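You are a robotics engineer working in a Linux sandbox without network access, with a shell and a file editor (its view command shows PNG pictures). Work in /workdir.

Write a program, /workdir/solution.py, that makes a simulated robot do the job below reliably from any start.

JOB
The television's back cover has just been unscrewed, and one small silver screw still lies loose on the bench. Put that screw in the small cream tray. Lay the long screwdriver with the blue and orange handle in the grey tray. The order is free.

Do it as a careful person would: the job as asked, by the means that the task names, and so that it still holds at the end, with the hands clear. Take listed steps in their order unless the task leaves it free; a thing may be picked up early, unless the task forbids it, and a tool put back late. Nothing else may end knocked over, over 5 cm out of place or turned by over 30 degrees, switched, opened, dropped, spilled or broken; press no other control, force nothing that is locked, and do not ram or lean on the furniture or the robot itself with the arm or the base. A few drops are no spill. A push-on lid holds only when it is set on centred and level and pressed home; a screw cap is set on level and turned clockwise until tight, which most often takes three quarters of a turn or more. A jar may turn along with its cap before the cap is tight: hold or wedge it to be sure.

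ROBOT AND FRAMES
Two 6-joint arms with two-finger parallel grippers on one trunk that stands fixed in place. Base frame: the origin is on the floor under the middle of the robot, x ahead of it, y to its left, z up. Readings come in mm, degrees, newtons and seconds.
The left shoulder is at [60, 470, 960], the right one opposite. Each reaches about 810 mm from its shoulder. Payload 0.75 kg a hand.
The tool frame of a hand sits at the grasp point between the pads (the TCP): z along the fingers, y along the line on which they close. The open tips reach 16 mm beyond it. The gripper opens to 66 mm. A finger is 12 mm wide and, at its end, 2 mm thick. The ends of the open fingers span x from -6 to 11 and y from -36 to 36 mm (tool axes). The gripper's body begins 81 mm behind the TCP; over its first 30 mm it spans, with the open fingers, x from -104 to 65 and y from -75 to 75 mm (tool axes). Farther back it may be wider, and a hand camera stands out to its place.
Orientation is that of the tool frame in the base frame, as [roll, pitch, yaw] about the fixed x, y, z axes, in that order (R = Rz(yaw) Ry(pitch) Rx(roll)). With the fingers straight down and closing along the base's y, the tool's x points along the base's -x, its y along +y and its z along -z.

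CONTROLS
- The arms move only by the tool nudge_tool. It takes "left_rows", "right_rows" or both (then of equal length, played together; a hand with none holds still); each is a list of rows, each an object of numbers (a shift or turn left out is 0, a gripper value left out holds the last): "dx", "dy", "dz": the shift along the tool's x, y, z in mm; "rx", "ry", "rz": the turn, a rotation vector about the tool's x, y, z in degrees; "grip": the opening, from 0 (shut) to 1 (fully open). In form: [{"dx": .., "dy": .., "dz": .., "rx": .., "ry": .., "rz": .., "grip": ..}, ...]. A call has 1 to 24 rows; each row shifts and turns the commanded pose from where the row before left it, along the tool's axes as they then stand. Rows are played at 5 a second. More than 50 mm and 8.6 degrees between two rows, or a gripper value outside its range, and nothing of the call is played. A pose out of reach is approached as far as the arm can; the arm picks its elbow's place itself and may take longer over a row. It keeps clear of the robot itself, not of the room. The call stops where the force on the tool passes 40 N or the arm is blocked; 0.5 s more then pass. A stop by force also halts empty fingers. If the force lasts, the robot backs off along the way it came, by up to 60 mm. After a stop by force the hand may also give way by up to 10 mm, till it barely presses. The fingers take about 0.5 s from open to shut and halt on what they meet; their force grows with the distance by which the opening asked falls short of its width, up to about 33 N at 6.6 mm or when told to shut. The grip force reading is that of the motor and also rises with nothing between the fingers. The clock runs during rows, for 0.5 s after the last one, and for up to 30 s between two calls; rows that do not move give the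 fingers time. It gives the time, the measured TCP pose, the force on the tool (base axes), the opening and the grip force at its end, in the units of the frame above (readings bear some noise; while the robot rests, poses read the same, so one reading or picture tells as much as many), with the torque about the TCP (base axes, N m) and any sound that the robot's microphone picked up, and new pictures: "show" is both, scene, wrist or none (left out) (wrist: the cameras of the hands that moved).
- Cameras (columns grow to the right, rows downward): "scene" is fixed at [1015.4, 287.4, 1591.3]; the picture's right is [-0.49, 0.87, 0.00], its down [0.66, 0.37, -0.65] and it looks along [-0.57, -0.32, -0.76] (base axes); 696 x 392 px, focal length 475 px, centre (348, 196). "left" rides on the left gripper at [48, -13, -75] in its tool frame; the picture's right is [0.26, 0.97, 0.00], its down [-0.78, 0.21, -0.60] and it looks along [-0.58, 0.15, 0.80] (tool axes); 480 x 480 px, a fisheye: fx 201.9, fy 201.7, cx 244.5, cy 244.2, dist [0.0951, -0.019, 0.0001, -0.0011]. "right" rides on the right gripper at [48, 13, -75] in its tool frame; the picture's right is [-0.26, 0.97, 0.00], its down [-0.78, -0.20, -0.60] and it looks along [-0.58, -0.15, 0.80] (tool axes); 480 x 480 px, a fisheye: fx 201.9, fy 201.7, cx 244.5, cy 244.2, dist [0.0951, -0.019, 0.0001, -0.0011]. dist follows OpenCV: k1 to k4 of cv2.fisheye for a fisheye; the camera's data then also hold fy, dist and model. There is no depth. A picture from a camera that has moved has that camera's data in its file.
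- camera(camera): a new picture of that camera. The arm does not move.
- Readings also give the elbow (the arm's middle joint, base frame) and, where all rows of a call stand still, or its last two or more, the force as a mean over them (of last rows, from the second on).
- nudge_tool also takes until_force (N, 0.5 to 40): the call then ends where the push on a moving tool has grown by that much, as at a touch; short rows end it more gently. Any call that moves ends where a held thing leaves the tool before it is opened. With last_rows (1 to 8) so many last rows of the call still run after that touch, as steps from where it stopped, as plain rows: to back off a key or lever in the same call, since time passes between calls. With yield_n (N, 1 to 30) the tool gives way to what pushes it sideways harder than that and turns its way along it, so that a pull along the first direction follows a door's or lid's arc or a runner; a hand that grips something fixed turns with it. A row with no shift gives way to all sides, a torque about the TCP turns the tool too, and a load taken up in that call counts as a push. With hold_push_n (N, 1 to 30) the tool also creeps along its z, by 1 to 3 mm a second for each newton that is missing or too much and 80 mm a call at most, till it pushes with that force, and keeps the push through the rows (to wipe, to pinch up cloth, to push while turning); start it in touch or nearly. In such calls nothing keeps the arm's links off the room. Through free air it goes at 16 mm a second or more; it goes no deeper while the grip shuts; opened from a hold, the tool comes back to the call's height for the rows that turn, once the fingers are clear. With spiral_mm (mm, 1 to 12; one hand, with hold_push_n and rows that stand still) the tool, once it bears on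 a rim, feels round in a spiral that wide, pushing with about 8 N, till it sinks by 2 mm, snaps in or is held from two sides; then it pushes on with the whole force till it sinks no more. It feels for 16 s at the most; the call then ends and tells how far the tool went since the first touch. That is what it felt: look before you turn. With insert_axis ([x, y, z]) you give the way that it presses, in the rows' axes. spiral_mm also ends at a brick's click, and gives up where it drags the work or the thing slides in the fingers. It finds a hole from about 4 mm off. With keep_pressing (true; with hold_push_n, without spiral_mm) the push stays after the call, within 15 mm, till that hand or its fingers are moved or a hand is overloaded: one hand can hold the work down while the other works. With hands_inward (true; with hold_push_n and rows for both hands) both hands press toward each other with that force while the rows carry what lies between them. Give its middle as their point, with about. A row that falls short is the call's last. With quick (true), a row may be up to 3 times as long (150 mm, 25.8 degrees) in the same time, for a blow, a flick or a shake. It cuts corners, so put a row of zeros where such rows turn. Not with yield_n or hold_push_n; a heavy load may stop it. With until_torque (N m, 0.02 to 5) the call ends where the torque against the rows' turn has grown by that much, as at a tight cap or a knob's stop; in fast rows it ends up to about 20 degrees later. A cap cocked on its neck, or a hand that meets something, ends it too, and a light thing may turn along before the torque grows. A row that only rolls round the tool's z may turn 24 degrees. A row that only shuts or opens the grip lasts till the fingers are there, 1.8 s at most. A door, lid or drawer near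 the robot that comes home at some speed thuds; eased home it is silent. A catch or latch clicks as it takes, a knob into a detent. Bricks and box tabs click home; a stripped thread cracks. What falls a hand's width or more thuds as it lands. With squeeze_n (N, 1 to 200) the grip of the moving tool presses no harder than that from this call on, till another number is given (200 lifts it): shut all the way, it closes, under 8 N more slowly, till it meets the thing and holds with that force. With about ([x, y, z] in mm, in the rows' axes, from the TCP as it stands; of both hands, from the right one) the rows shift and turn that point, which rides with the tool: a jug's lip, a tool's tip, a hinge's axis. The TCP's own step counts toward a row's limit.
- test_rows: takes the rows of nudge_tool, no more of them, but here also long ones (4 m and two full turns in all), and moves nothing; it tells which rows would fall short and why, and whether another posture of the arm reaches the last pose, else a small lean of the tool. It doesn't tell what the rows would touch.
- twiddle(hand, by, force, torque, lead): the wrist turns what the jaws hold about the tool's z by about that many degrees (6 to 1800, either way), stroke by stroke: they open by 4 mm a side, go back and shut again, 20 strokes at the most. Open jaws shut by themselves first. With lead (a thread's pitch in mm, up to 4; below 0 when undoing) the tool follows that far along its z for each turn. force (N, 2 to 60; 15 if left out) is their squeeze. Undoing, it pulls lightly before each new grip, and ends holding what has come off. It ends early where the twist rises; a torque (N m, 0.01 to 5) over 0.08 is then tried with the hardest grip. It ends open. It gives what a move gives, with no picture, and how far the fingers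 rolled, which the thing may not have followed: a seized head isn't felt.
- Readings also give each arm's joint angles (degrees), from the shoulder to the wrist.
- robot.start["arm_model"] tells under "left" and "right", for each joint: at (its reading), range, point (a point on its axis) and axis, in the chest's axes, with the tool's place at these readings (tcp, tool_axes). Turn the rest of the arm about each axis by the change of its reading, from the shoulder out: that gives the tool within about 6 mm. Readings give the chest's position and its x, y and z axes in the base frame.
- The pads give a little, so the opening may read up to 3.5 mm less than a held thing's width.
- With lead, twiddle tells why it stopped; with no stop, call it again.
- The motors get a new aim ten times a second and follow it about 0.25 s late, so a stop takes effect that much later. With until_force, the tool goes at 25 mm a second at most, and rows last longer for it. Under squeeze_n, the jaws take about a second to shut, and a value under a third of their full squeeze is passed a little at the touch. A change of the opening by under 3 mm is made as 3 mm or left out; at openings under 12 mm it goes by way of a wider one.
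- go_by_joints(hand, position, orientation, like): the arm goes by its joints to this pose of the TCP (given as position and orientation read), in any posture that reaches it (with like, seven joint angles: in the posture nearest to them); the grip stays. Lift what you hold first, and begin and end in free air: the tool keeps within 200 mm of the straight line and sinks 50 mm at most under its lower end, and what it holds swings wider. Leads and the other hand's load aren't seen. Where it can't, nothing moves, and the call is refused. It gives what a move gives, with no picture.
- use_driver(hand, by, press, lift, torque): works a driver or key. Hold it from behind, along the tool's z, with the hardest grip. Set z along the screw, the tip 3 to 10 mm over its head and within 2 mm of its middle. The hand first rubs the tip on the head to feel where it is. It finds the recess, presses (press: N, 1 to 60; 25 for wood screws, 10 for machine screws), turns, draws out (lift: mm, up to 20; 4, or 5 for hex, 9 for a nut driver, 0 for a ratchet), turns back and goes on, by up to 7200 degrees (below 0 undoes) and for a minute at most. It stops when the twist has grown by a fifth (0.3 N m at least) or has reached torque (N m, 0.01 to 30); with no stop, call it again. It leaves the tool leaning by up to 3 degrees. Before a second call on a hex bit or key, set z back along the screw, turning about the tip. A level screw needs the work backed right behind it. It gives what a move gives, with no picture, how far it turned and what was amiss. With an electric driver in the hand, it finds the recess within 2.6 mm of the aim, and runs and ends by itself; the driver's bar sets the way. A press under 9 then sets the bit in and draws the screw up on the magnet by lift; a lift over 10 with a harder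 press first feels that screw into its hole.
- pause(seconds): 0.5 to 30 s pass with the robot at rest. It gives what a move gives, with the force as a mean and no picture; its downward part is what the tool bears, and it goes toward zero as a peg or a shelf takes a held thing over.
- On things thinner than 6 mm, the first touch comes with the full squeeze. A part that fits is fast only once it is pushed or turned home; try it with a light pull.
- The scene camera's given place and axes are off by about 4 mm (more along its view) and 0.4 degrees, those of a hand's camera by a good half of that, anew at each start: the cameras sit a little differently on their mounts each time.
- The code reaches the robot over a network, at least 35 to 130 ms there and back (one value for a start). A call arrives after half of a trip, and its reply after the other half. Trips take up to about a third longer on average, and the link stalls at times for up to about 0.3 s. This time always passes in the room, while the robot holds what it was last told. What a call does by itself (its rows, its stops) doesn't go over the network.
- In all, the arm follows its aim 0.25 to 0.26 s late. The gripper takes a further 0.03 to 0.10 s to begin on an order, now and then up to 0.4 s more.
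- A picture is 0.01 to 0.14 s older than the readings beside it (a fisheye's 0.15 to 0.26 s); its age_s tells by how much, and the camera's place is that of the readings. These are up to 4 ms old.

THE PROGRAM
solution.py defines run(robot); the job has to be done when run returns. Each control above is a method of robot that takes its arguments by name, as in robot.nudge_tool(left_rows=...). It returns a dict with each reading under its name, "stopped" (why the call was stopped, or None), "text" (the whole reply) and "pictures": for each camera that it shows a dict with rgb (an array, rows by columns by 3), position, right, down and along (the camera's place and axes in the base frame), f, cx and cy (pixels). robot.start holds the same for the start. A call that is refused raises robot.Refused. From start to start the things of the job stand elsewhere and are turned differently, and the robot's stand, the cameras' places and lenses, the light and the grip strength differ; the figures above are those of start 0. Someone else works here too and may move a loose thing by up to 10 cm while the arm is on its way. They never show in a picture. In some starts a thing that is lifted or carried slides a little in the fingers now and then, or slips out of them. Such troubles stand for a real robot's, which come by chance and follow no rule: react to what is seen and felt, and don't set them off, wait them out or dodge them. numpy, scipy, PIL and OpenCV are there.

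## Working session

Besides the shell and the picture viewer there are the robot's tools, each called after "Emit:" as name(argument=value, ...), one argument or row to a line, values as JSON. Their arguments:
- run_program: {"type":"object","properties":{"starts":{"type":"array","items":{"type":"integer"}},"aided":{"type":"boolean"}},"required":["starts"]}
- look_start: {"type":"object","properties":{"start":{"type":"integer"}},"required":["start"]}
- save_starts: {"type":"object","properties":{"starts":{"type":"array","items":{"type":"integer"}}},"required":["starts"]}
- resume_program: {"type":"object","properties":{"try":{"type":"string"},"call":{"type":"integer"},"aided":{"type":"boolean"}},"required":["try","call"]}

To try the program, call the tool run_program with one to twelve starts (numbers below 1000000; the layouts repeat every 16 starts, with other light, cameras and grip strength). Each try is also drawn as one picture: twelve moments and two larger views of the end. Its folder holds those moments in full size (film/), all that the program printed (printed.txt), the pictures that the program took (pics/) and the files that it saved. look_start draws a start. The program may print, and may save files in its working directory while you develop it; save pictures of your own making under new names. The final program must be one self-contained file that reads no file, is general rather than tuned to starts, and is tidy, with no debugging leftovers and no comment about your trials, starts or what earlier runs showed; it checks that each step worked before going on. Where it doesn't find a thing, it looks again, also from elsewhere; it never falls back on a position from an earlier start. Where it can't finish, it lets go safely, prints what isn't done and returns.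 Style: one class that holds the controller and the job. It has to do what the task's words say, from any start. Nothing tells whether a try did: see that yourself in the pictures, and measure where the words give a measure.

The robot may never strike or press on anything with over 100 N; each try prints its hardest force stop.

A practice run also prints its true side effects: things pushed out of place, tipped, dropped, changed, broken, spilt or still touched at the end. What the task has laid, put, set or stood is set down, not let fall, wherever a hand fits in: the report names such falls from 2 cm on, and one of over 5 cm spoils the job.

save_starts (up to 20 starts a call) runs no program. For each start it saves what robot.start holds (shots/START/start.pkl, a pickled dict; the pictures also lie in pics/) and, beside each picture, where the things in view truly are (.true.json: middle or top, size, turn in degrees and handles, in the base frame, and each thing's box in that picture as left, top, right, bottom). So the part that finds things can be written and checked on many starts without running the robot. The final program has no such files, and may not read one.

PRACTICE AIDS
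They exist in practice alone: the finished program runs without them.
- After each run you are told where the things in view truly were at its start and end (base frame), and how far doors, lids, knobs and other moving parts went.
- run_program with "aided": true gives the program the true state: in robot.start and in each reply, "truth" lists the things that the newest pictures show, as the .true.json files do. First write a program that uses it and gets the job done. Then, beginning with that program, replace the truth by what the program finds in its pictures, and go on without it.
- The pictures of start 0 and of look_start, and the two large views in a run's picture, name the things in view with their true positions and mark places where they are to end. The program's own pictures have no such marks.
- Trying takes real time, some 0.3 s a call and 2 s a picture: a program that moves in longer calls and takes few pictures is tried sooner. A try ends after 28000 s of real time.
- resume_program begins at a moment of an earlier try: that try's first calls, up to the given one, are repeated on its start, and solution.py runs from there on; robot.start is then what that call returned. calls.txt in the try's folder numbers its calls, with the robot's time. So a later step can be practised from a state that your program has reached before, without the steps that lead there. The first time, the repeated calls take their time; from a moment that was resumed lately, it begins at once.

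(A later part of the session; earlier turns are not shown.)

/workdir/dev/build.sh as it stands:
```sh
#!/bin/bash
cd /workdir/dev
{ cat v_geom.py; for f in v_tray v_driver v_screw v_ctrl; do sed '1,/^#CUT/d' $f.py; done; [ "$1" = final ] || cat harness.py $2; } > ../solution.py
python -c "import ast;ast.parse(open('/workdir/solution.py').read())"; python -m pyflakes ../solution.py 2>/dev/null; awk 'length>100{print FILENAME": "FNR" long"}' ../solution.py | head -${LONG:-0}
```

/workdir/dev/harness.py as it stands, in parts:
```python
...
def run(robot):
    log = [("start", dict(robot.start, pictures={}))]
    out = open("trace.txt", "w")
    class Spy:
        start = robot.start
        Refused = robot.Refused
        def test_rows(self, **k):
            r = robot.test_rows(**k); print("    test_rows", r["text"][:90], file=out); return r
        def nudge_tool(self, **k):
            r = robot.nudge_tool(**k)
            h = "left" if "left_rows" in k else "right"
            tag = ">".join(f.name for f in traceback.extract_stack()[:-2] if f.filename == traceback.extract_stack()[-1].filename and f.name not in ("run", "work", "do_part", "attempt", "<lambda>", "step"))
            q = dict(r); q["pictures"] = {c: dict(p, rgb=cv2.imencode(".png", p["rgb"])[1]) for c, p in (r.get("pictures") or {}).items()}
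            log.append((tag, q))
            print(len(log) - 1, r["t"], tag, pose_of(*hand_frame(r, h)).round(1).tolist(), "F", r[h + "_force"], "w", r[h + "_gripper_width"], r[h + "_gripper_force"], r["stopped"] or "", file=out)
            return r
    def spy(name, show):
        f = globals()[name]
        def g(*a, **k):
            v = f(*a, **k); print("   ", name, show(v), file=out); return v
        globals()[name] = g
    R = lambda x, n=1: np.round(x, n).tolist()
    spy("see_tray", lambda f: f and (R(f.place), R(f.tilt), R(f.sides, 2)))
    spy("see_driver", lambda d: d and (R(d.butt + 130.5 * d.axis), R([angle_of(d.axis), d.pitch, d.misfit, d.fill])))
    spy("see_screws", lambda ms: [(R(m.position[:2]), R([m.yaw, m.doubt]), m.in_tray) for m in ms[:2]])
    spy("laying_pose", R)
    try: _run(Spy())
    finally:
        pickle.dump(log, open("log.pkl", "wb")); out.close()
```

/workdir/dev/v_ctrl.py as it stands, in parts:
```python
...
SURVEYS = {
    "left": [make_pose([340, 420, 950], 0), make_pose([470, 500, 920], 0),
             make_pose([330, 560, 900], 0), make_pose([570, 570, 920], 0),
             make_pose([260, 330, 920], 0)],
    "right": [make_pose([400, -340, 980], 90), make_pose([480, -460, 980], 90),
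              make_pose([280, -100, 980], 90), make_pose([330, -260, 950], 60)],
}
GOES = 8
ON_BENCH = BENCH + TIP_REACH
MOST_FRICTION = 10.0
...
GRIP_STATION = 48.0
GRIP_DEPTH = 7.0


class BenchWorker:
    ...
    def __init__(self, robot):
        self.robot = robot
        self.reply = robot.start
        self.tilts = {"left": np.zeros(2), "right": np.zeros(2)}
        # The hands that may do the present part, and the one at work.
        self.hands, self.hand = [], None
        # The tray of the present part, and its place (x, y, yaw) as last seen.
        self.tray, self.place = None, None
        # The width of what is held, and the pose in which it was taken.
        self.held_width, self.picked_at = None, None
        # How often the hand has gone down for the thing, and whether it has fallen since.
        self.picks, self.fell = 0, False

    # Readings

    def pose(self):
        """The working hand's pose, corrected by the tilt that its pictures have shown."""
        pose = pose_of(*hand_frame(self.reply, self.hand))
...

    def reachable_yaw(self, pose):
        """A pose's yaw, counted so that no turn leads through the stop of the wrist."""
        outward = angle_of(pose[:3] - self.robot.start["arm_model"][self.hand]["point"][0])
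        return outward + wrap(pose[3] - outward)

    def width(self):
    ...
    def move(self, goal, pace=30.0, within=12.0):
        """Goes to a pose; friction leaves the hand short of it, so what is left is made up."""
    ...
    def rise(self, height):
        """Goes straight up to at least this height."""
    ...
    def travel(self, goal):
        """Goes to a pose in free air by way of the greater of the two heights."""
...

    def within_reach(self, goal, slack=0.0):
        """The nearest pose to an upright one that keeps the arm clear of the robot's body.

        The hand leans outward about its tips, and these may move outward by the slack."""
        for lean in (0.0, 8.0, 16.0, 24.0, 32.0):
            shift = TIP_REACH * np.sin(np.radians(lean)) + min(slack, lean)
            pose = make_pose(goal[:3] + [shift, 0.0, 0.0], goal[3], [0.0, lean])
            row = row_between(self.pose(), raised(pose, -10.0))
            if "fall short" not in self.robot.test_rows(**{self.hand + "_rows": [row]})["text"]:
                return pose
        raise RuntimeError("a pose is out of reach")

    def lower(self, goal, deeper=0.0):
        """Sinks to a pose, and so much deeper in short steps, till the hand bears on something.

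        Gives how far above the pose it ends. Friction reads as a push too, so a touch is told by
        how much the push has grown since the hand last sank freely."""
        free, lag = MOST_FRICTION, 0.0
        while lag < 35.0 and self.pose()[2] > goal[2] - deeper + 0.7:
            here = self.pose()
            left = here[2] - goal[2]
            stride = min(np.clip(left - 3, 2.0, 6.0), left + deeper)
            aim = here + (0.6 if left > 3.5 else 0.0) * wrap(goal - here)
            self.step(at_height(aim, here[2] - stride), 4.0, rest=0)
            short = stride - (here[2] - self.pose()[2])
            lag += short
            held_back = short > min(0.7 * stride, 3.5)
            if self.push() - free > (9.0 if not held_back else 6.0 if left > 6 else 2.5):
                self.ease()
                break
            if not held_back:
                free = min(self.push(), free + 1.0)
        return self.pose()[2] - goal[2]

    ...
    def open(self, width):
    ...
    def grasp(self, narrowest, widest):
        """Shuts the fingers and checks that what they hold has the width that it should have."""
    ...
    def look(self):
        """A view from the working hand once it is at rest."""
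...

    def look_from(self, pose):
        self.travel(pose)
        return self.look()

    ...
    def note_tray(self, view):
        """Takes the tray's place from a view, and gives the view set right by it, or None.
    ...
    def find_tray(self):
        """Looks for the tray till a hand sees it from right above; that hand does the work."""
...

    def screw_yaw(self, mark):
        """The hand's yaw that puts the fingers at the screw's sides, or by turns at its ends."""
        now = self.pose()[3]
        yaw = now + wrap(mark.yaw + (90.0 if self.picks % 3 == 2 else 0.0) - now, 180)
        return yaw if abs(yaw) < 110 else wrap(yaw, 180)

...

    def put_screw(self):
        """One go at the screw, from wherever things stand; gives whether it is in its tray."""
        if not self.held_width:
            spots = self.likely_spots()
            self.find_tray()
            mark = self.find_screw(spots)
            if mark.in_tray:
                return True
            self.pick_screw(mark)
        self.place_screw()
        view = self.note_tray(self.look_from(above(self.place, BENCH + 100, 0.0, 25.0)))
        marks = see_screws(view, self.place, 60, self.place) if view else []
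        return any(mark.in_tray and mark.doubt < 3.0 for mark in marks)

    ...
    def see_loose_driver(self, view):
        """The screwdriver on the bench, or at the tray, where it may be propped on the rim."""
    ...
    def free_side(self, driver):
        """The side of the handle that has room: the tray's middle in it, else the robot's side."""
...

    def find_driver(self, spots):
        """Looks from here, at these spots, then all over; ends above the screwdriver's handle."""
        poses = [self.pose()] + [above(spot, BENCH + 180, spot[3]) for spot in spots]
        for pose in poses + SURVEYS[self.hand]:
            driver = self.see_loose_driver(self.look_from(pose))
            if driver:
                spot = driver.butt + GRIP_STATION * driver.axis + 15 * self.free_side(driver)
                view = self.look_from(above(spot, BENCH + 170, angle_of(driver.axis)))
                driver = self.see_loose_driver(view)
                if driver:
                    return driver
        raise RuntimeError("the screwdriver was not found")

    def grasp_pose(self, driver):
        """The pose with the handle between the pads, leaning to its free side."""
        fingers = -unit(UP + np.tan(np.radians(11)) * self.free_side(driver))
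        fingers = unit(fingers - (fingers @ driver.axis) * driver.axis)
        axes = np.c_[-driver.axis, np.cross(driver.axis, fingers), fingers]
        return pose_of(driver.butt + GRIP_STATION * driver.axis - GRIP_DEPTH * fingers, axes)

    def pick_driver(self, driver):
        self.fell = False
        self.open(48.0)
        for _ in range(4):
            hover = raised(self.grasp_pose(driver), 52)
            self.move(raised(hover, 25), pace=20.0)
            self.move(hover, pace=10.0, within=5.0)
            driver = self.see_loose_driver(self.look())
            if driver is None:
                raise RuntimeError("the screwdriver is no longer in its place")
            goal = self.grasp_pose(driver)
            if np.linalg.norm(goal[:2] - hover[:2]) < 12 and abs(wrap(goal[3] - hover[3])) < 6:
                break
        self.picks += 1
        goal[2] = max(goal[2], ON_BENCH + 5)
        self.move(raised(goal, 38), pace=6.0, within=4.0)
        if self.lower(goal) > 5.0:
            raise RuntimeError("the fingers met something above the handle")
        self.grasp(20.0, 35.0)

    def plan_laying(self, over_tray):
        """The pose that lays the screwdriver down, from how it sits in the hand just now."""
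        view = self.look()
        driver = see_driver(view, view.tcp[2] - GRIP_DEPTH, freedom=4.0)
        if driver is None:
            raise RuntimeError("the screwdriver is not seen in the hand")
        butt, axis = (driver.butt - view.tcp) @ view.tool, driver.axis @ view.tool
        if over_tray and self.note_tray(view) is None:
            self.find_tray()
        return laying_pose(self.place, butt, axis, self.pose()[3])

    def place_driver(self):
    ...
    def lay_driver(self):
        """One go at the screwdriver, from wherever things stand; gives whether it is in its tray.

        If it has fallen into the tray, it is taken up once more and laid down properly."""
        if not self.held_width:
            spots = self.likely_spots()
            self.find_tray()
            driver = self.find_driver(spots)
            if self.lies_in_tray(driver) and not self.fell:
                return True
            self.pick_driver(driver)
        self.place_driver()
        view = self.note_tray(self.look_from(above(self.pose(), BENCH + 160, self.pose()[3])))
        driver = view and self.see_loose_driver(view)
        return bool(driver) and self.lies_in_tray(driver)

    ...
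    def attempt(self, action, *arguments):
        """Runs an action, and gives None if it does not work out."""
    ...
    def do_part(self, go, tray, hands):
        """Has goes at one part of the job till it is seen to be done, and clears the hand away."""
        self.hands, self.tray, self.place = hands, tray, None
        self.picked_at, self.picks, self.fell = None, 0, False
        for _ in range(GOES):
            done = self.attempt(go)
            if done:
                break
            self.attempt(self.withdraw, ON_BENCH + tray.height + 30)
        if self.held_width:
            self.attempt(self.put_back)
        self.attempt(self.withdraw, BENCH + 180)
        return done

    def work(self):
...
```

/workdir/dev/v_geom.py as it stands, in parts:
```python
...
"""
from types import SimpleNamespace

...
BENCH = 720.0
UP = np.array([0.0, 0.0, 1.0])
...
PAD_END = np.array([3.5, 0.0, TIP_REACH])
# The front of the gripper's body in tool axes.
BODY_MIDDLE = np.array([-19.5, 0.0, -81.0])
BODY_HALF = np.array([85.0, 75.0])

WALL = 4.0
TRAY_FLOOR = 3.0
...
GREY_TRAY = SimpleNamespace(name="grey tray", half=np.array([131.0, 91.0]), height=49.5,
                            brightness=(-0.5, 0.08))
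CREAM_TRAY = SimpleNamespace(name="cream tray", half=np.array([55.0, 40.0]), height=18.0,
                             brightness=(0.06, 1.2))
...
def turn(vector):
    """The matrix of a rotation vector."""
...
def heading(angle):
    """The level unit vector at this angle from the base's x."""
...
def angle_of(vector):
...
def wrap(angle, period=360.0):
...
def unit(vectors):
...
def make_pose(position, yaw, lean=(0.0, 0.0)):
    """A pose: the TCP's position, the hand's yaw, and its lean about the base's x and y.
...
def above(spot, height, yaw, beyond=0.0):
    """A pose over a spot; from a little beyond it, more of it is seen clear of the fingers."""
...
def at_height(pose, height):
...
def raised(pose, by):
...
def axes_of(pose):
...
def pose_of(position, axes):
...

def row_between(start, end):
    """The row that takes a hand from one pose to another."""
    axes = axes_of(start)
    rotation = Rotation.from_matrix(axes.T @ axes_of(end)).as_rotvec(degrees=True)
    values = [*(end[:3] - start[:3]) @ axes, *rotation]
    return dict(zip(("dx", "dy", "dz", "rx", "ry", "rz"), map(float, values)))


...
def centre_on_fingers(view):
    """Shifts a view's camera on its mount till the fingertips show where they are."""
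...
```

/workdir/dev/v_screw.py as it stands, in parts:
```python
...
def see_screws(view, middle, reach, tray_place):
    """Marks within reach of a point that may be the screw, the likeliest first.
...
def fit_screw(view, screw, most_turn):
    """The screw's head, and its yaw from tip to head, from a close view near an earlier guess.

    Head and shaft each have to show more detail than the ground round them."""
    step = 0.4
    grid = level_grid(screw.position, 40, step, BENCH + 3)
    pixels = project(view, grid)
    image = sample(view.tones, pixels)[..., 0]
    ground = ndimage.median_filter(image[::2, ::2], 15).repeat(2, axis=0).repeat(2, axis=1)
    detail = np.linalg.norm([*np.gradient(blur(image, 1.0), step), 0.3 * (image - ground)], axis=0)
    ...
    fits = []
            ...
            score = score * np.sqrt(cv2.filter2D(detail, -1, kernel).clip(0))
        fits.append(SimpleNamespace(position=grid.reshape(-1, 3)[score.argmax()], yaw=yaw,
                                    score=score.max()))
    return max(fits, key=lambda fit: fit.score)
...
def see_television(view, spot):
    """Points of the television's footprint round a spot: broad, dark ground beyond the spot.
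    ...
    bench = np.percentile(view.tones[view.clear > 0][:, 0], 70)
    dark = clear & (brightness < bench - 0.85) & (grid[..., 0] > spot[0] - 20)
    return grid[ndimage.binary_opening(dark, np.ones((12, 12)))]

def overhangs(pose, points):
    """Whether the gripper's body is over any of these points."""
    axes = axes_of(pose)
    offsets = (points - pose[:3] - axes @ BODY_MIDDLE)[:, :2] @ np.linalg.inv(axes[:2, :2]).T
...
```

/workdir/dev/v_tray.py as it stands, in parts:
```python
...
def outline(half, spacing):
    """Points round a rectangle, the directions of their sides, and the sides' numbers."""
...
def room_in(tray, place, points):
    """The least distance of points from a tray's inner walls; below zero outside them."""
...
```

```bash
cd /workdir/dev && cp v_ctrl.py v_ctrl_012.py && python - <<'E'
s=open('v_geom.py').read()
s=s.replace('''# The front of the gripper's body in tool axes.
BODY_MIDDLE = np.array([-19.5, 0.0, -81.0])
BODY_HALF = np.array([85.0, 75.0])
''','''# The opening for the screw; the body's front and the lower fingers as rectangles in tool axes.
PINCH_OPENING = 30.0
BODY = SimpleNamespace(middle=np.array([-19.5, 0.0, -81.0]), half=np.array([85.0, 75.0]))
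PINCH = SimpleNamespace(middle=np.array([3.5, 0.0, 0.0]), half=np.array([11.0, 24.0]))
''')
s=s.replace('''def row_between(start, end):''','''def tips_at(spot, yaw, lean, opening=0.0):
    """The pose with the pads' ends over a spot, and their lowest corner at its height."""
    pose = make_pose(spot, yaw, lean)
    axes = axes_of(pose)
    pose[:3] += np.abs(axes[2, :2]) @ [6.0, opening / 2] * UP - axes @ PAD_END
    return pose


def pinch_poses(spot, yaw, yaw_now):
    """Poses for the fingertips at a spot, those first that are nearest to upright along a yaw."""
    options = [(abs(wrap(off, 180)) / 2 + abs(pitch) + abs(wrap(yaw + off) - yaw_now) / 50,
                wrap(yaw + off), pitch)
               for off in range(0, 360, 30) for pitch in range(-30, 31, 10)]
    return [tips_at(spot, yaw, pitch * heading(yaw + 90))
            for _, yaw, pitch in sorted(options) if abs(yaw) < 110]


def overhangs(pose, part, points):
    """Whether a part of the gripper is over any of these points."""
    axes = axes_of(pose)
    offsets = (points - pose[:3] - axes @ part.middle)[:, :2] @ np.linalg.inv(axes[:2, :2]).T
    return bool(np.all(np.abs(offsets) < part.half, axis=1).any())


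def row_between(start, end):''')
open('v_geom.py','w').write(s)

s=open('v_screw.py').read()
s=s[:s.index('\n\ndef overhangs')]
s=s.replace('bench - 0.85','bench - 1.05')
open('v_screw.py','w').write(s)

s=open('v_tray.py').read()
s+='''

def wall_points(tray, place):
    """Points along the foot of a tray's outer walls."""
    points = outline(tray.half, 3.0)[0] @ turn(UP * place[2])[:2, :2].T + place[:2]
    return np.c_[points, np.full(len(points), BENCH)]
'''
open('v_tray.py','w').write(s)

s=open('v_ctrl.py').read()
s=s.replace('GOES = 8\n','GOES = 12\nARM_REACH = 598.0\nHAND_LENGTH = 200.0\nNO_POINTS = np.zeros((0, 3))\n')
s=s.replace('''        self.picks, self.fell = 0, False

    # Readings
''','''        self.picks, self.fell = 0, False
        # Where the screw has been sought in vain.
        self.misses = []

    # Readings
''')
s=s.replace('''    def reachable_yaw(self, pose):
        """A pose's yaw, counted so that no turn leads through the stop of the wrist."""
        outward = angle_of(pose[:3] - self.robot.start["arm_model"][self.hand]["point"][0])
        return outward + wrap(pose[3] - outward)
''','''    def shoulder(self):
        start = self.robot.start
        return np.add(start["chest position"], start["arm_model"][self.hand]["point"][1])

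    def reachable_yaw(self, pose):
        """A pose's yaw, counted so that no turn leads through the stop of the wrist."""
        outward = angle_of(pose[:3] - self.shoulder())
        return outward + wrap(pose[3] - outward)

    def overreach(self, pose):
        """The level vector by which a pose lies beyond the length of the arm."""
        wrist = pose[:3] - HAND_LENGTH * axes_of(pose)[:, 2] - self.shoulder()
        excess = np.linalg.norm(wrist[:2]) - np.sqrt(ARM_REACH ** 2 - wrist[2] ** 2)
        return max(excess, 0.0) * heading(angle_of(wrist))

    def has_room(self, pose, television=NO_POINTS):
        """Whether the arm reaches a pose, clear of the robot's body and of the television."""
        if overhangs(pose, BODY, television) or self.overreach(pose).any():
            return False
        rows = [row_between(self.pose(), raised(pose, -10.0))]
        return "fall short" not in self.robot.test_rows(**{self.hand + "_rows": rows})["text"]
''')
a=s.index('    def within_reach'); b=s.index('    def lower')
s=s[:a]+s[b:]
s=s.replace('''    def look_from(self, pose):
        self.travel(pose)
''','''    def look_from(self, pose):
        self.travel(pose - np.r_[self.overreach(pose), 0.0, 0.0, 0.0])
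''')
a=s.index('    def screw_yaw'); b=s.index('    def put_screw')
s=s[:a]+'''    def plan_pinch(self, screw, television):
        """The best pose with room for the fingers at the screw, or None.

        They go to its sides, and at every third pick to its ends."""
        yaw = screw.yaw + (90.0 if self.picks % 3 == 2 else 0.0)
        walls = NO_POINTS if screw.in_tray else wall_points(CREAM_TRAY, self.place)
        for pose in pinch_poses([*screw.position[:2], BENCH], yaw, self.pose()[3]):
            if not overhangs(pose, PINCH, walls) and self.has_room(pose, television):
                return pose
        return None

    def likely_marks(self, view, middle, reach, limit):
        """The marks in a view that may be the screw and that the hand can get at, the best first."""
        marks = see_screws(view, middle, reach, self.place)
        for mark in marks:
            mark.doubt += sum(0.5 for miss in self.misses if np.linalg.norm(miss - mark.position) < 15)
        for mark in sorted(marks, key=lambda mark: mark.doubt):
            if mark.doubt < limit and (self.picks or not mark.in_tray):
                mark.television = see_television(view, mark.position)
                mark.pinch = self.plan_pinch(mark, mark.television)
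                if mark.pinch is not None:
                    yield mark

    def find_screw(self, spots):
        """Looks at these spots, then all over; ends with the hand above the screw."""
        poses = [above(spot, BENCH + 135, 0.0, 20.0) for spot in spots] + SURVEYS[self.hand]
        for limit in (2.8, 3.6):
            for pose in poses:
                view = self.look_from(pose)
                for mark in islice(self.likely_marks(view, view.tcp, 260, limit + 0.9), 2):
                    close = self.look_from(raised(mark.pinch, 115))
                    for screw in self.likely_marks(close, mark.position, 120, limit):
                        return screw
                    self.misses.append(mark.position)
        raise RuntimeError("the screw was not found")

    def check_screw(self, screw, most_turn):
        """The screw as it shows from just above it."""
        view = self.look()
        centre_on_fingers(view)
        screw = fit_screw(view, screw, most_turn)
        if screw.score < 0.14:
            raise RuntimeError("the screw is no longer in its place")
        return screw

    def pick_screw(self, screw):
        """Takes the screw by its head, which is brought to the middle of the pads first."""
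        goal, television = screw.pinch, screw.television
        self.misses.append(screw.position)
        self.open(PINCH_OPENING)
        for _ in range(4):
            self.move(raised(goal, 60), pace=15.0)
            self.move(raised(goal, 36), pace=12.0, within=5.0)
            screw = self.check_screw(screw, 180)
            hover, goal = goal, self.plan_pinch(screw, television)
            if goal is None:
                raise RuntimeError("there is no room for the hand at the screw")
            if np.linalg.norm(goal[:2] - hover[:2]) < 15 and abs(goal[3:] - hover[3:]).max() < 20:
                break
        self.picks += 1
        for _ in range(3):
            self.rise(goal[2] + 18)
            self.move(raised(goal, 24), pace=6.0, within=4.0)
            if self.lower(goal, deeper=6.0) > 4.0:
                raise RuntimeError("the fingers met something above the screw")
            screw, here = self.check_screw(screw, 36), self.pose()
            miss = screw.position - here[:3] - axes_of(here) @ PAD_END
            if abs(miss @ heading(here[3])) < 3.5 and abs(miss @ heading(here[3] + 90)) < 7:
                break
            goal[:2] = here[:2] + miss[:2]
        self.grasp(0.8, 20.0)

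    def place_screw(self):
        carry = ON_BENCH + CREAM_TRAY.height + 28
        self.rise(carry)
        if self.note_tray(self.look_from(above(self.place, carry, 0.0, 42.0))) is None:
            self.find_tray()
        poses = pinch_poses([*self.place[:2], BENCH + TRAY_FLOOR + 2], 0.0, 0.0)
        goal = next(filter(self.has_room, poses), None)
        if goal is None:
            raise RuntimeError("the cream tray is out of reach")
        self.travel(at_height(goal, carry))
        self.move(at_height(goal, carry - 16), pace=6.0, within=4.0)
        if self.lower(goal) > 6.0:
            raise RuntimeError("the fingers met something above the tray's floor")
        self.open(self.held_width + 12)

'''+s[b:]
a=s.index('    def find_driver'); b=s.index('    def plan_laying')
s=s[:a]+'''    def find_driver(self, spots):
        """Looks from here, at these spots, then all over; ends above the screwdriver's handle."""
        poses = [self.pose()] + [above(spot, BENCH + 180, spot[3]) for spot in spots]
        for pose in poses + SURVEYS[self.hand]:
            driver = self.see_loose_driver(self.look_from(pose))
            if driver:
                spot = driver.butt + GRIP_STATION * driver.axis + 15 * self.free_side(driver)
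                view = self.look_from(above(spot, BENCH + 170, angle_of(driver.axis)))
                driver = self.see_loose_driver(view)
                if driver:
                    at_tray = room_in(GREY_TRAY, self.place, spot) > -20
                    driver.television = NO_POINTS if at_tray else see_television(view, spot)
                    return driver
        raise RuntimeError("the screwdriver was not found")

    def check_driver(self):
        """The screwdriver as it shows from just above it."""
        driver = self.see_loose_driver(self.look())
        if driver is None:
            raise RuntimeError("the screwdriver is no longer in its place")
        return driver

    def grasp_pose(self, driver, lean):
        """The pose with the handle between the pads, leaning to its free side."""
        fingers = -unit(UP + np.tan(np.radians(lean)) * self.free_side(driver))
        fingers = unit(fingers - (fingers @ driver.axis) * driver.axis)
        axes = np.c_[-driver.axis, np.cross(driver.axis, fingers), fingers]
        return pose_of(driver.butt + GRIP_STATION * driver.axis - GRIP_DEPTH * fingers, axes)

    def draw_out(self, driver):
        """Slides the screwdriver by its shaft to its free side, where the handle can be taken."""
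        side, opening = self.free_side(driver), 24.0

        def at_shaft():
            spot = driver.butt + SHAFT_STATION * driver.axis - 2 * side
            return tips_at([*spot[:2], BENCH + 1], angle_of(driver.axis), 30 * np.cross(UP, side),
                           opening)

        self.open(opening)
        self.travel(raised(at_shaft(), 80))
        self.move(raised(at_shaft(), 45), pace=10.0, within=5.0)
        driver = self.check_driver()
        self.move(raised(at_shaft(), 30), pace=6.0, within=4.0)
        if self.lower(at_shaft()) > 5.0:
            raise RuntimeError("the fingers met something above the shaft")
        self.grasp(2.0, 12.0)
        self.move(self.pose() + np.r_[45 * side + 2 * UP, 0.0, 0.0, 0.0], pace=5.0)
        self.open(opening)

    def pick_driver(self, driver, lean):
        self.fell = False
        self.open(48.0)
        for _ in range(4):
            hover = raised(self.grasp_pose(driver, lean), 52)
            self.move(raised(hover, 25), pace=20.0)
            self.move(hover, pace=10.0, within=5.0)
            driver = self.check_driver()
            goal = self.grasp_pose(driver, lean)
            if np.linalg.norm(goal[:2] - hover[:2]) < 12 and abs(wrap(goal[3] - hover[3])) < 6:
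                break
        self.picks += 1
        goal[2] = max(goal[2], ON_BENCH + 5)
        self.move(raised(goal, 38), pace=6.0, within=4.0)
        if self.lower(goal) > 5.0:
            raise RuntimeError("the fingers met something above the handle")
        self.grasp(20.0, 35.0)

'''+s[b:]
s=s.replace('''            self.pick_driver(driver)
        self.place_driver()''','''            for lean in (11.0, 18.0):
                if self.has_room(self.grasp_pose(driver, lean), driver.television):
                    self.pick_driver(driver, lean)
                    break
            else:
                self.draw_out(driver)
                return False
        self.place_driver()''')
s=s.replace('GRIP_DEPTH = 7.0\n','GRIP_DEPTH = 7.0\nSHAFT_STATION = 128.0\n')
s=s.replace('''        self.attempt(self.withdraw, BENCH + 180)
''','''        self.attempt(self.withdraw, BENCH + 180)
        self.attempt(self.travel, SURVEYS[self.hand][0])
''')
open('v_ctrl.py','w').write(s)
s=open('v_geom.py').read()
s=s.replace('from types import','from itertools import islice\nfrom types import')
open('v_geom.py','w').write(s)
s=open('v_screw.py').read()
s=s.replace('''yaw=yaw,
                                    score=score.max()))''','''yaw=yaw,
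                                    score=score.max(), in_tray=screw.in_tray))''')
open('v_screw.py','w').write(s)
s=open('harness.py').read()
s=s.replace('''    spy("laying_pose", R)''','''    spy("laying_pose", R)
    spy("fit_screw", lambda m: (R(m.position[:2]), R(m.yaw), R(m.score, 2)))''')
open('harness.py','w').write(s)
E
./build.sh dev; python - <<'E'
import sys; sys.path.insert(0,'/workdir/dev')
from common import *
st=start(0); print([k for k in st])
from v_ctrl import *
for p in pinch_poses([400,400,720],-52,0)[:8]: print(p.round(1), axes_of(p)[:,2].round(2))
side=heading(211); p=tips_at([400,0,721],121,30*np.cross(UP,side),24); print(p.round(1), axes_of(p)[:,2].round(2), side)
E
```

```text
['stopped', 'text', 't', 'left_position', 'left_orientation', 'left_force', 'left_torque', 'left_gripper_width', 'left_gripper_force', 'left_joint angles', 'left_elbow', 'right_position', 'right_orientation', 'right_force', 'right_torque', 'right_gripper_width', 'right_gripper_force', 'right_joint angles', 'right_elbow', 'chest position', 'chest axes', 'pictures', 'arm_model']
[402.2 397.2 736.  -52.    0.    0. ] [ 0.  0. -1.]
[400.4 399.5 737.4 -52.   -7.9  -6.2] [ 0.11 -0.14 -0.98]
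[403.8 395.1 736.2 -52.    7.9   6.2] [-0.11  0.14 -0.98]
[403.2 398.7 736.  -22.    0.    0. ] [ 0.  0. -1.]
[400.5 396.5 736.  -82.    0.    0. ] [ 0.  0. -1.]
[399.5 403.5 736.   98.   -0.   -0. ] [ 0.  0. -1.]
[398.7 401.7 738.3 -52.  -15.8 -12.3] [ 0.21 -0.27 -0.94]
[405.4 393.1 735.9 -52.   15.8  12.3] [-0.21  0.27 -0.94]
[391.3  -1.1 740.9 121.   15.5 -25.7] [ 0.43  0.26 -0.87] [-0.8571673  -0.51503807  0.        ]
```

Emit:
run_program(
  starts=[16,18,19,23],
  aided=true,
)

```text
start 16: the program ran to its end; ended at 148 s after 111 calls; force stops 0; side effects: none; picture: runs/018_start16/film.png
truly, at the start (base frame, mm): screw tray top [355.0, 268.0, 722.0], turned 85.0 degrees; cross-head screwdriver middle [512.0, -89.0, 733.0], turned 114.0 degrees; scrap tray top [570.0, -430.0, 722.0], turned -90.0 degrees; screw tray middle [355.0, 268.0, 729.0], turned 85.0 degrees
truly, at the end (base frame, mm): cover screw middle [344.0, 262.0, 726.0], turned -68.0 degrees; screw tray top [355.0, 268.0, 722.0], turned 85.0 degrees; cross-head screwdriver middle [556.0, -430.0, 736.0], turned 122.0 degrees; scrap tray top [570.0, -430.0, 722.0], turned -90.0 degrees; screw tray middle [355.0, 268.0, 729.0], turned 85.0 degrees; scrap tray middle [570.0, -430.0, 745.0], turned -90.0 degrees; blue mains tester middle [615.0, 474.0, 727.0], turned -87.0 degrees
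truly, parts that move: yellow notebook cover turns from 0 (shut) to 180 (open) degrees: -0 at the start, -0 to -0 on the way, -0 at the end; blue notebook cover turns from 0 (shut) to 180 (open) degrees: -0 at the start, -0 to -0 on the way, -0 at the end; timer start key slides from 0 (shut) to 2 (open) mm: -0 at the start, -0 to -0 on the way, -0 at the end; timer second key slides from 0 (shut) to 2 (open) mm: -0 at the start, -0 to -0 on the way, -0 at the end; timer minute key slides from 0 (shut) to 2 (open) mm: -0 at the start, -0 to -0 on the way, -0 at the end; multimeter dial turns from 0 (shut) to 340 (open) degrees: 0 at the start, 0 to 0 on the way, 0 at the end
Done: the screw is in the cream tray.
Done: the screwdriver is in the grey tray.

start 18: the program ran to its end; ended at 134 s after 115 calls; force stops 0; side effects: none; picture: runs/018_start18/film.png
truly, at the start (base frame, mm): cover screw middle [457.0, 463.0, 723.0], turned -129.0 degrees; screw tray top [281.0, 382.0, 722.0], turned 30.0 degrees; cross-head screwdriver middle [412.0, 11.0, 733.0], turned 114.0 degrees; screw tray middle [281.0, 382.0, 729.0], turned 30.0 degrees; television back cover middle [691.0, 153.0, 933.0], turned -59.0 degrees; tube television middle [691.0, 153.0, 878.0], turned -59.0 degrees; blue mains tester middle [515.0, 574.0, 727.0], turned -87.0 degrees
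truly, at the end (base frame, mm): cover screw middle [272.0, 373.0, 726.0], turned -72.0 degrees; screw tray top [281.0, 382.0, 722.0], turned 30.0 degrees; cross-head screwdriver middle [456.0, -331.0, 736.0], turned 120.0 degrees; scrap tray top [470.0, -330.0, 722.0], turned -90.0 degrees; screw tray middle [281.0, 382.0, 729.0], turned 30.0 degrees; scrap tray middle [470.0, -330.0, 745.0], turned -90.0 degrees; blue mains tester middle [515.0, 574.0, 727.0], turned -87.0 degrees; multimeter dial middle [531.0, -563.0, 753.0], turned to 0.0 degrees (shut 0.0, open 340.0); black test lead middle [489.0, -569.0, 727.0]; black multimeter middle [535.0, -558.0, 735.0], turned -142.0 degrees; power supply board middle [642.0, -420.0, 727.0], turned -169.0 degrees; dark green circuit board middle [623.0, -471.0, 722.0], turned 147.0 degrees; red test lead middle [462.0, -603.0, 722.0]; red battery middle [685.0, -231.0, 725.0], turned 73.0 degrees; red test probe middle [687.0, -520.0, 735.0], turned -8.0 degrees; paper tape roll middle [724.0, -287.0, 726.0], turned -70.0 degrees
truly, parts that move: yellow notebook cover turns from 0 (shut) to 180 (open) degrees: -0 at the start, -0 to -0 on the way, -0 at the end; blue notebook cover turns from 0 (shut) to 180 (open) degrees: -0 at the start, -0 to -0 on the way, -0 at the end; timer start key slides from 0 (shut) to 2 (open) mm: -0 at the start, -0 to -0 on the way, -0 at the end; timer second key slides from 0 (shut) to 2 (open) mm: -0 at the start, -0 to -0 on the way, -0 at the end; timer minute key slides from 0 (shut) to 2 (open) mm: -0 at the start, -0 to -0 on the way, -0 at the end; multimeter dial turns from 0 (shut) to 340 (open) degrees: 0 at the start, 0 to 0 on the way, 0 at the end
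Done: the screw is in the cream tray.
Done: the screwdriver is in the grey tray.

start 19: the program ran to its end; ended at 161 s after 133 calls; force stops 0; side effects: none; picture: runs/018_start19/film.png
truly, at the start (base frame, mm): cover screw middle [457.0, 463.0, 723.0], turned -129.0 degrees; screw tray top [291.0, 434.0, 722.0], turned 13.0 degrees; cross-head screwdriver middle [412.0, 11.0, 733.0], turned 114.0 degrees; scrap tray top [470.0, -330.0, 722.0], turned -90.0 degrees; screw tray middle [291.0, 434.0, 729.0], turned 13.0 degrees; television back cover middle [691.0, 153.0, 933.0], turned -59.0 degrees; blue mains tester middle [515.0, 574.0, 727.0], turned -87.0 degrees; scrap tray middle [470.0, -330.0, 745.0], turned -90.0 degrees; tube television middle [691.0, 153.0, 878.0], turned -59.0 degrees
truly, at the end (base frame, mm): cover screw middle [285.0, 429.0, 726.0], turned -65.0 degrees; screw tray top [291.0, 434.0, 722.0], turned 13.0 degrees; cross-head screwdriver middle [454.0, -330.0, 736.0], turned 119.0 degrees; scrap tray top [470.0, -330.0, 722.0], turned -90.0 degrees; screw tray middle [291.0, 434.0, 729.0], turned 13.0 degrees; scrap tray middle [470.0, -330.0, 745.0], turned -90.0 degrees; blue mains tester middle [515.0, 574.0, 727.0], turned -87.0 degrees; multimeter dial middle [531.0, -563.0, 753.0], turned to 0.0 degrees (shut 0.0, open 340.0); black lead plug middle [493.0, -593.0, 751.0], turned -142.0 degrees; black test lead middle [489.0, -569.0, 727.0]; black multimeter middle [535.0, -558.0, 735.0], turned -142.0 degrees; power supply board middle [642.0, -420.0, 727.0], turned -169.0 degrees; red lead plug middle [505.0, -608.0, 750.0], turned -142.0 degrees; dark green circuit board middle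 [622.0, -471.0, 722.0], turned 147.0 degrees; red test lead middle [462.0, -603.0, 722.0]; red battery middle [685.0, -231.0, 725.0], turned 73.0 degrees
truly, parts that move: yellow notebook cover turns from 0 (shut) to 180 (open) degrees: -0 at the start, -0 to -0 on the way, -0 at the end; blue notebook cover turns from 0 (shut) to 180 (open) degrees: -0 at the start, -0 to -0 on the way, -0 at the end; timer start key slides from 0 (shut) to 2 (open) mm: -0 at the start, -0 to -0 on the way, -0 at the end; timer second key slides from 0 (shut) to 2 (open) mm: -0 at the start, -0 to -0 on the way, -0 at the end; timer minute key slides from 0 (shut) to 2 (open) mm: -0 at the start, -0 to -0 on the way, -0 at the end; multimeter dial turns from 0 (shut) to 340 (open) degrees: 0 at the start, 0 to 0 on the way, 0 at the end
Done: the screw is in the cream tray.
Done: the screwdriver is in the grey tray.

start 23: the program ran to its end; ended at 195 s after 136 calls; force stops 0; side effects: none; picture: runs/018_start23/film.png
truly, at the start (base frame, mm): cover screw middle [357.0, 363.0, 723.0], turned -129.0 degrees; screw tray top [245.0, 444.0, 722.0], turned 171.0 degrees; cross-head screwdriver middle [312.0, -89.0, 733.0], turned 114.0 degrees; scrap tray top [370.0, -430.0, 722.0], turned -90.0 degrees; television back cover middle [591.0, 53.0, 933.0], turned -59.0 degrees; tube television middle [591.0, 53.0, 878.0], turned -59.0 degrees; screw tray middle [245.0, 444.0, 729.0], turned 171.0 degrees; blue mains tester middle [415.0, 474.0, 727.0], turned -87.0 degrees
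truly, at the end (base frame, mm): cover screw middle [233.0, 442.0, 726.0], turned -64.0 degrees; screw tray top [245.0, 444.0, 722.0], turned 171.0 degrees; cross-head screwdriver middle [375.0, -427.0, 736.0], turned 60.0 degrees; scrap tray top [370.0, -430.0, 722.0], turned -90.0 degrees; screw tray middle [245.0, 444.0, 729.0], turned 171.0 degrees; blue mains tester middle [415.0, 474.0, 727.0], turned -87.0 degrees; scrap tray middle [370.0, -430.0, 745.0], turned -90.0 degrees; yellow notebook cover middle [539.0, 518.0, 728.0], turned to -0.0 degrees (shut 0.0, open 180.0); yellow notebook middle [539.0, 517.0, 725.0], turned -80.0 degrees; red battery middle [585.0, -331.0, 725.0], turned 73.0 degrees; paper tape roll middle [624.0, -387.0, 726.0], turned -70.0 degrees; power supply board middle [542.0, -520.0, 727.0], turned -169.0 degrees; blue notebook cover middle [506.0, 636.0, 725.0], turned to -0.0 degrees (shut 0.0, open 180.0); insulating tape roll middle [663.0, -334.0, 729.0], turned -90.0 degrees; dark green circuit board middle [522.0, -571.0, 722.0], turned 147.0 degrees; multimeter dial middle [431.0, -663.0, 753.0], turned to 0.0 degrees (shut 0.0, open 340.0)
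truly, parts that move: yellow notebook cover turns from 0 (shut) to 180 (open) degrees: -0 at the start, -0 to -0 on the way, -0 at the end; blue notebook cover turns from 0 (shut) to 180 (open) degrees: -0 at the start, -0 to -0 on the way, -0 at the end; timer start key slides from 0 (shut) to 2 (open) mm: -0 at the start, -0 to -0 on the way, -0 at the end; timer second key slides from 0 (shut) to 2 (open) mm: -0 at the start, -0 to -0 on the way, -0 at the end; timer minute key slides from 0 (shut) to 2 (open) mm: -0 at the start, -0 to -0 on the way, -0 at the end; multimeter dial turns from 0 (shut) to 340 (open) degrees: 0 at the start, 0 to 0 on the way, 0 at the end
Done: the screw is in the cream tray.
Done: the screwdriver is in the grey tray.
```

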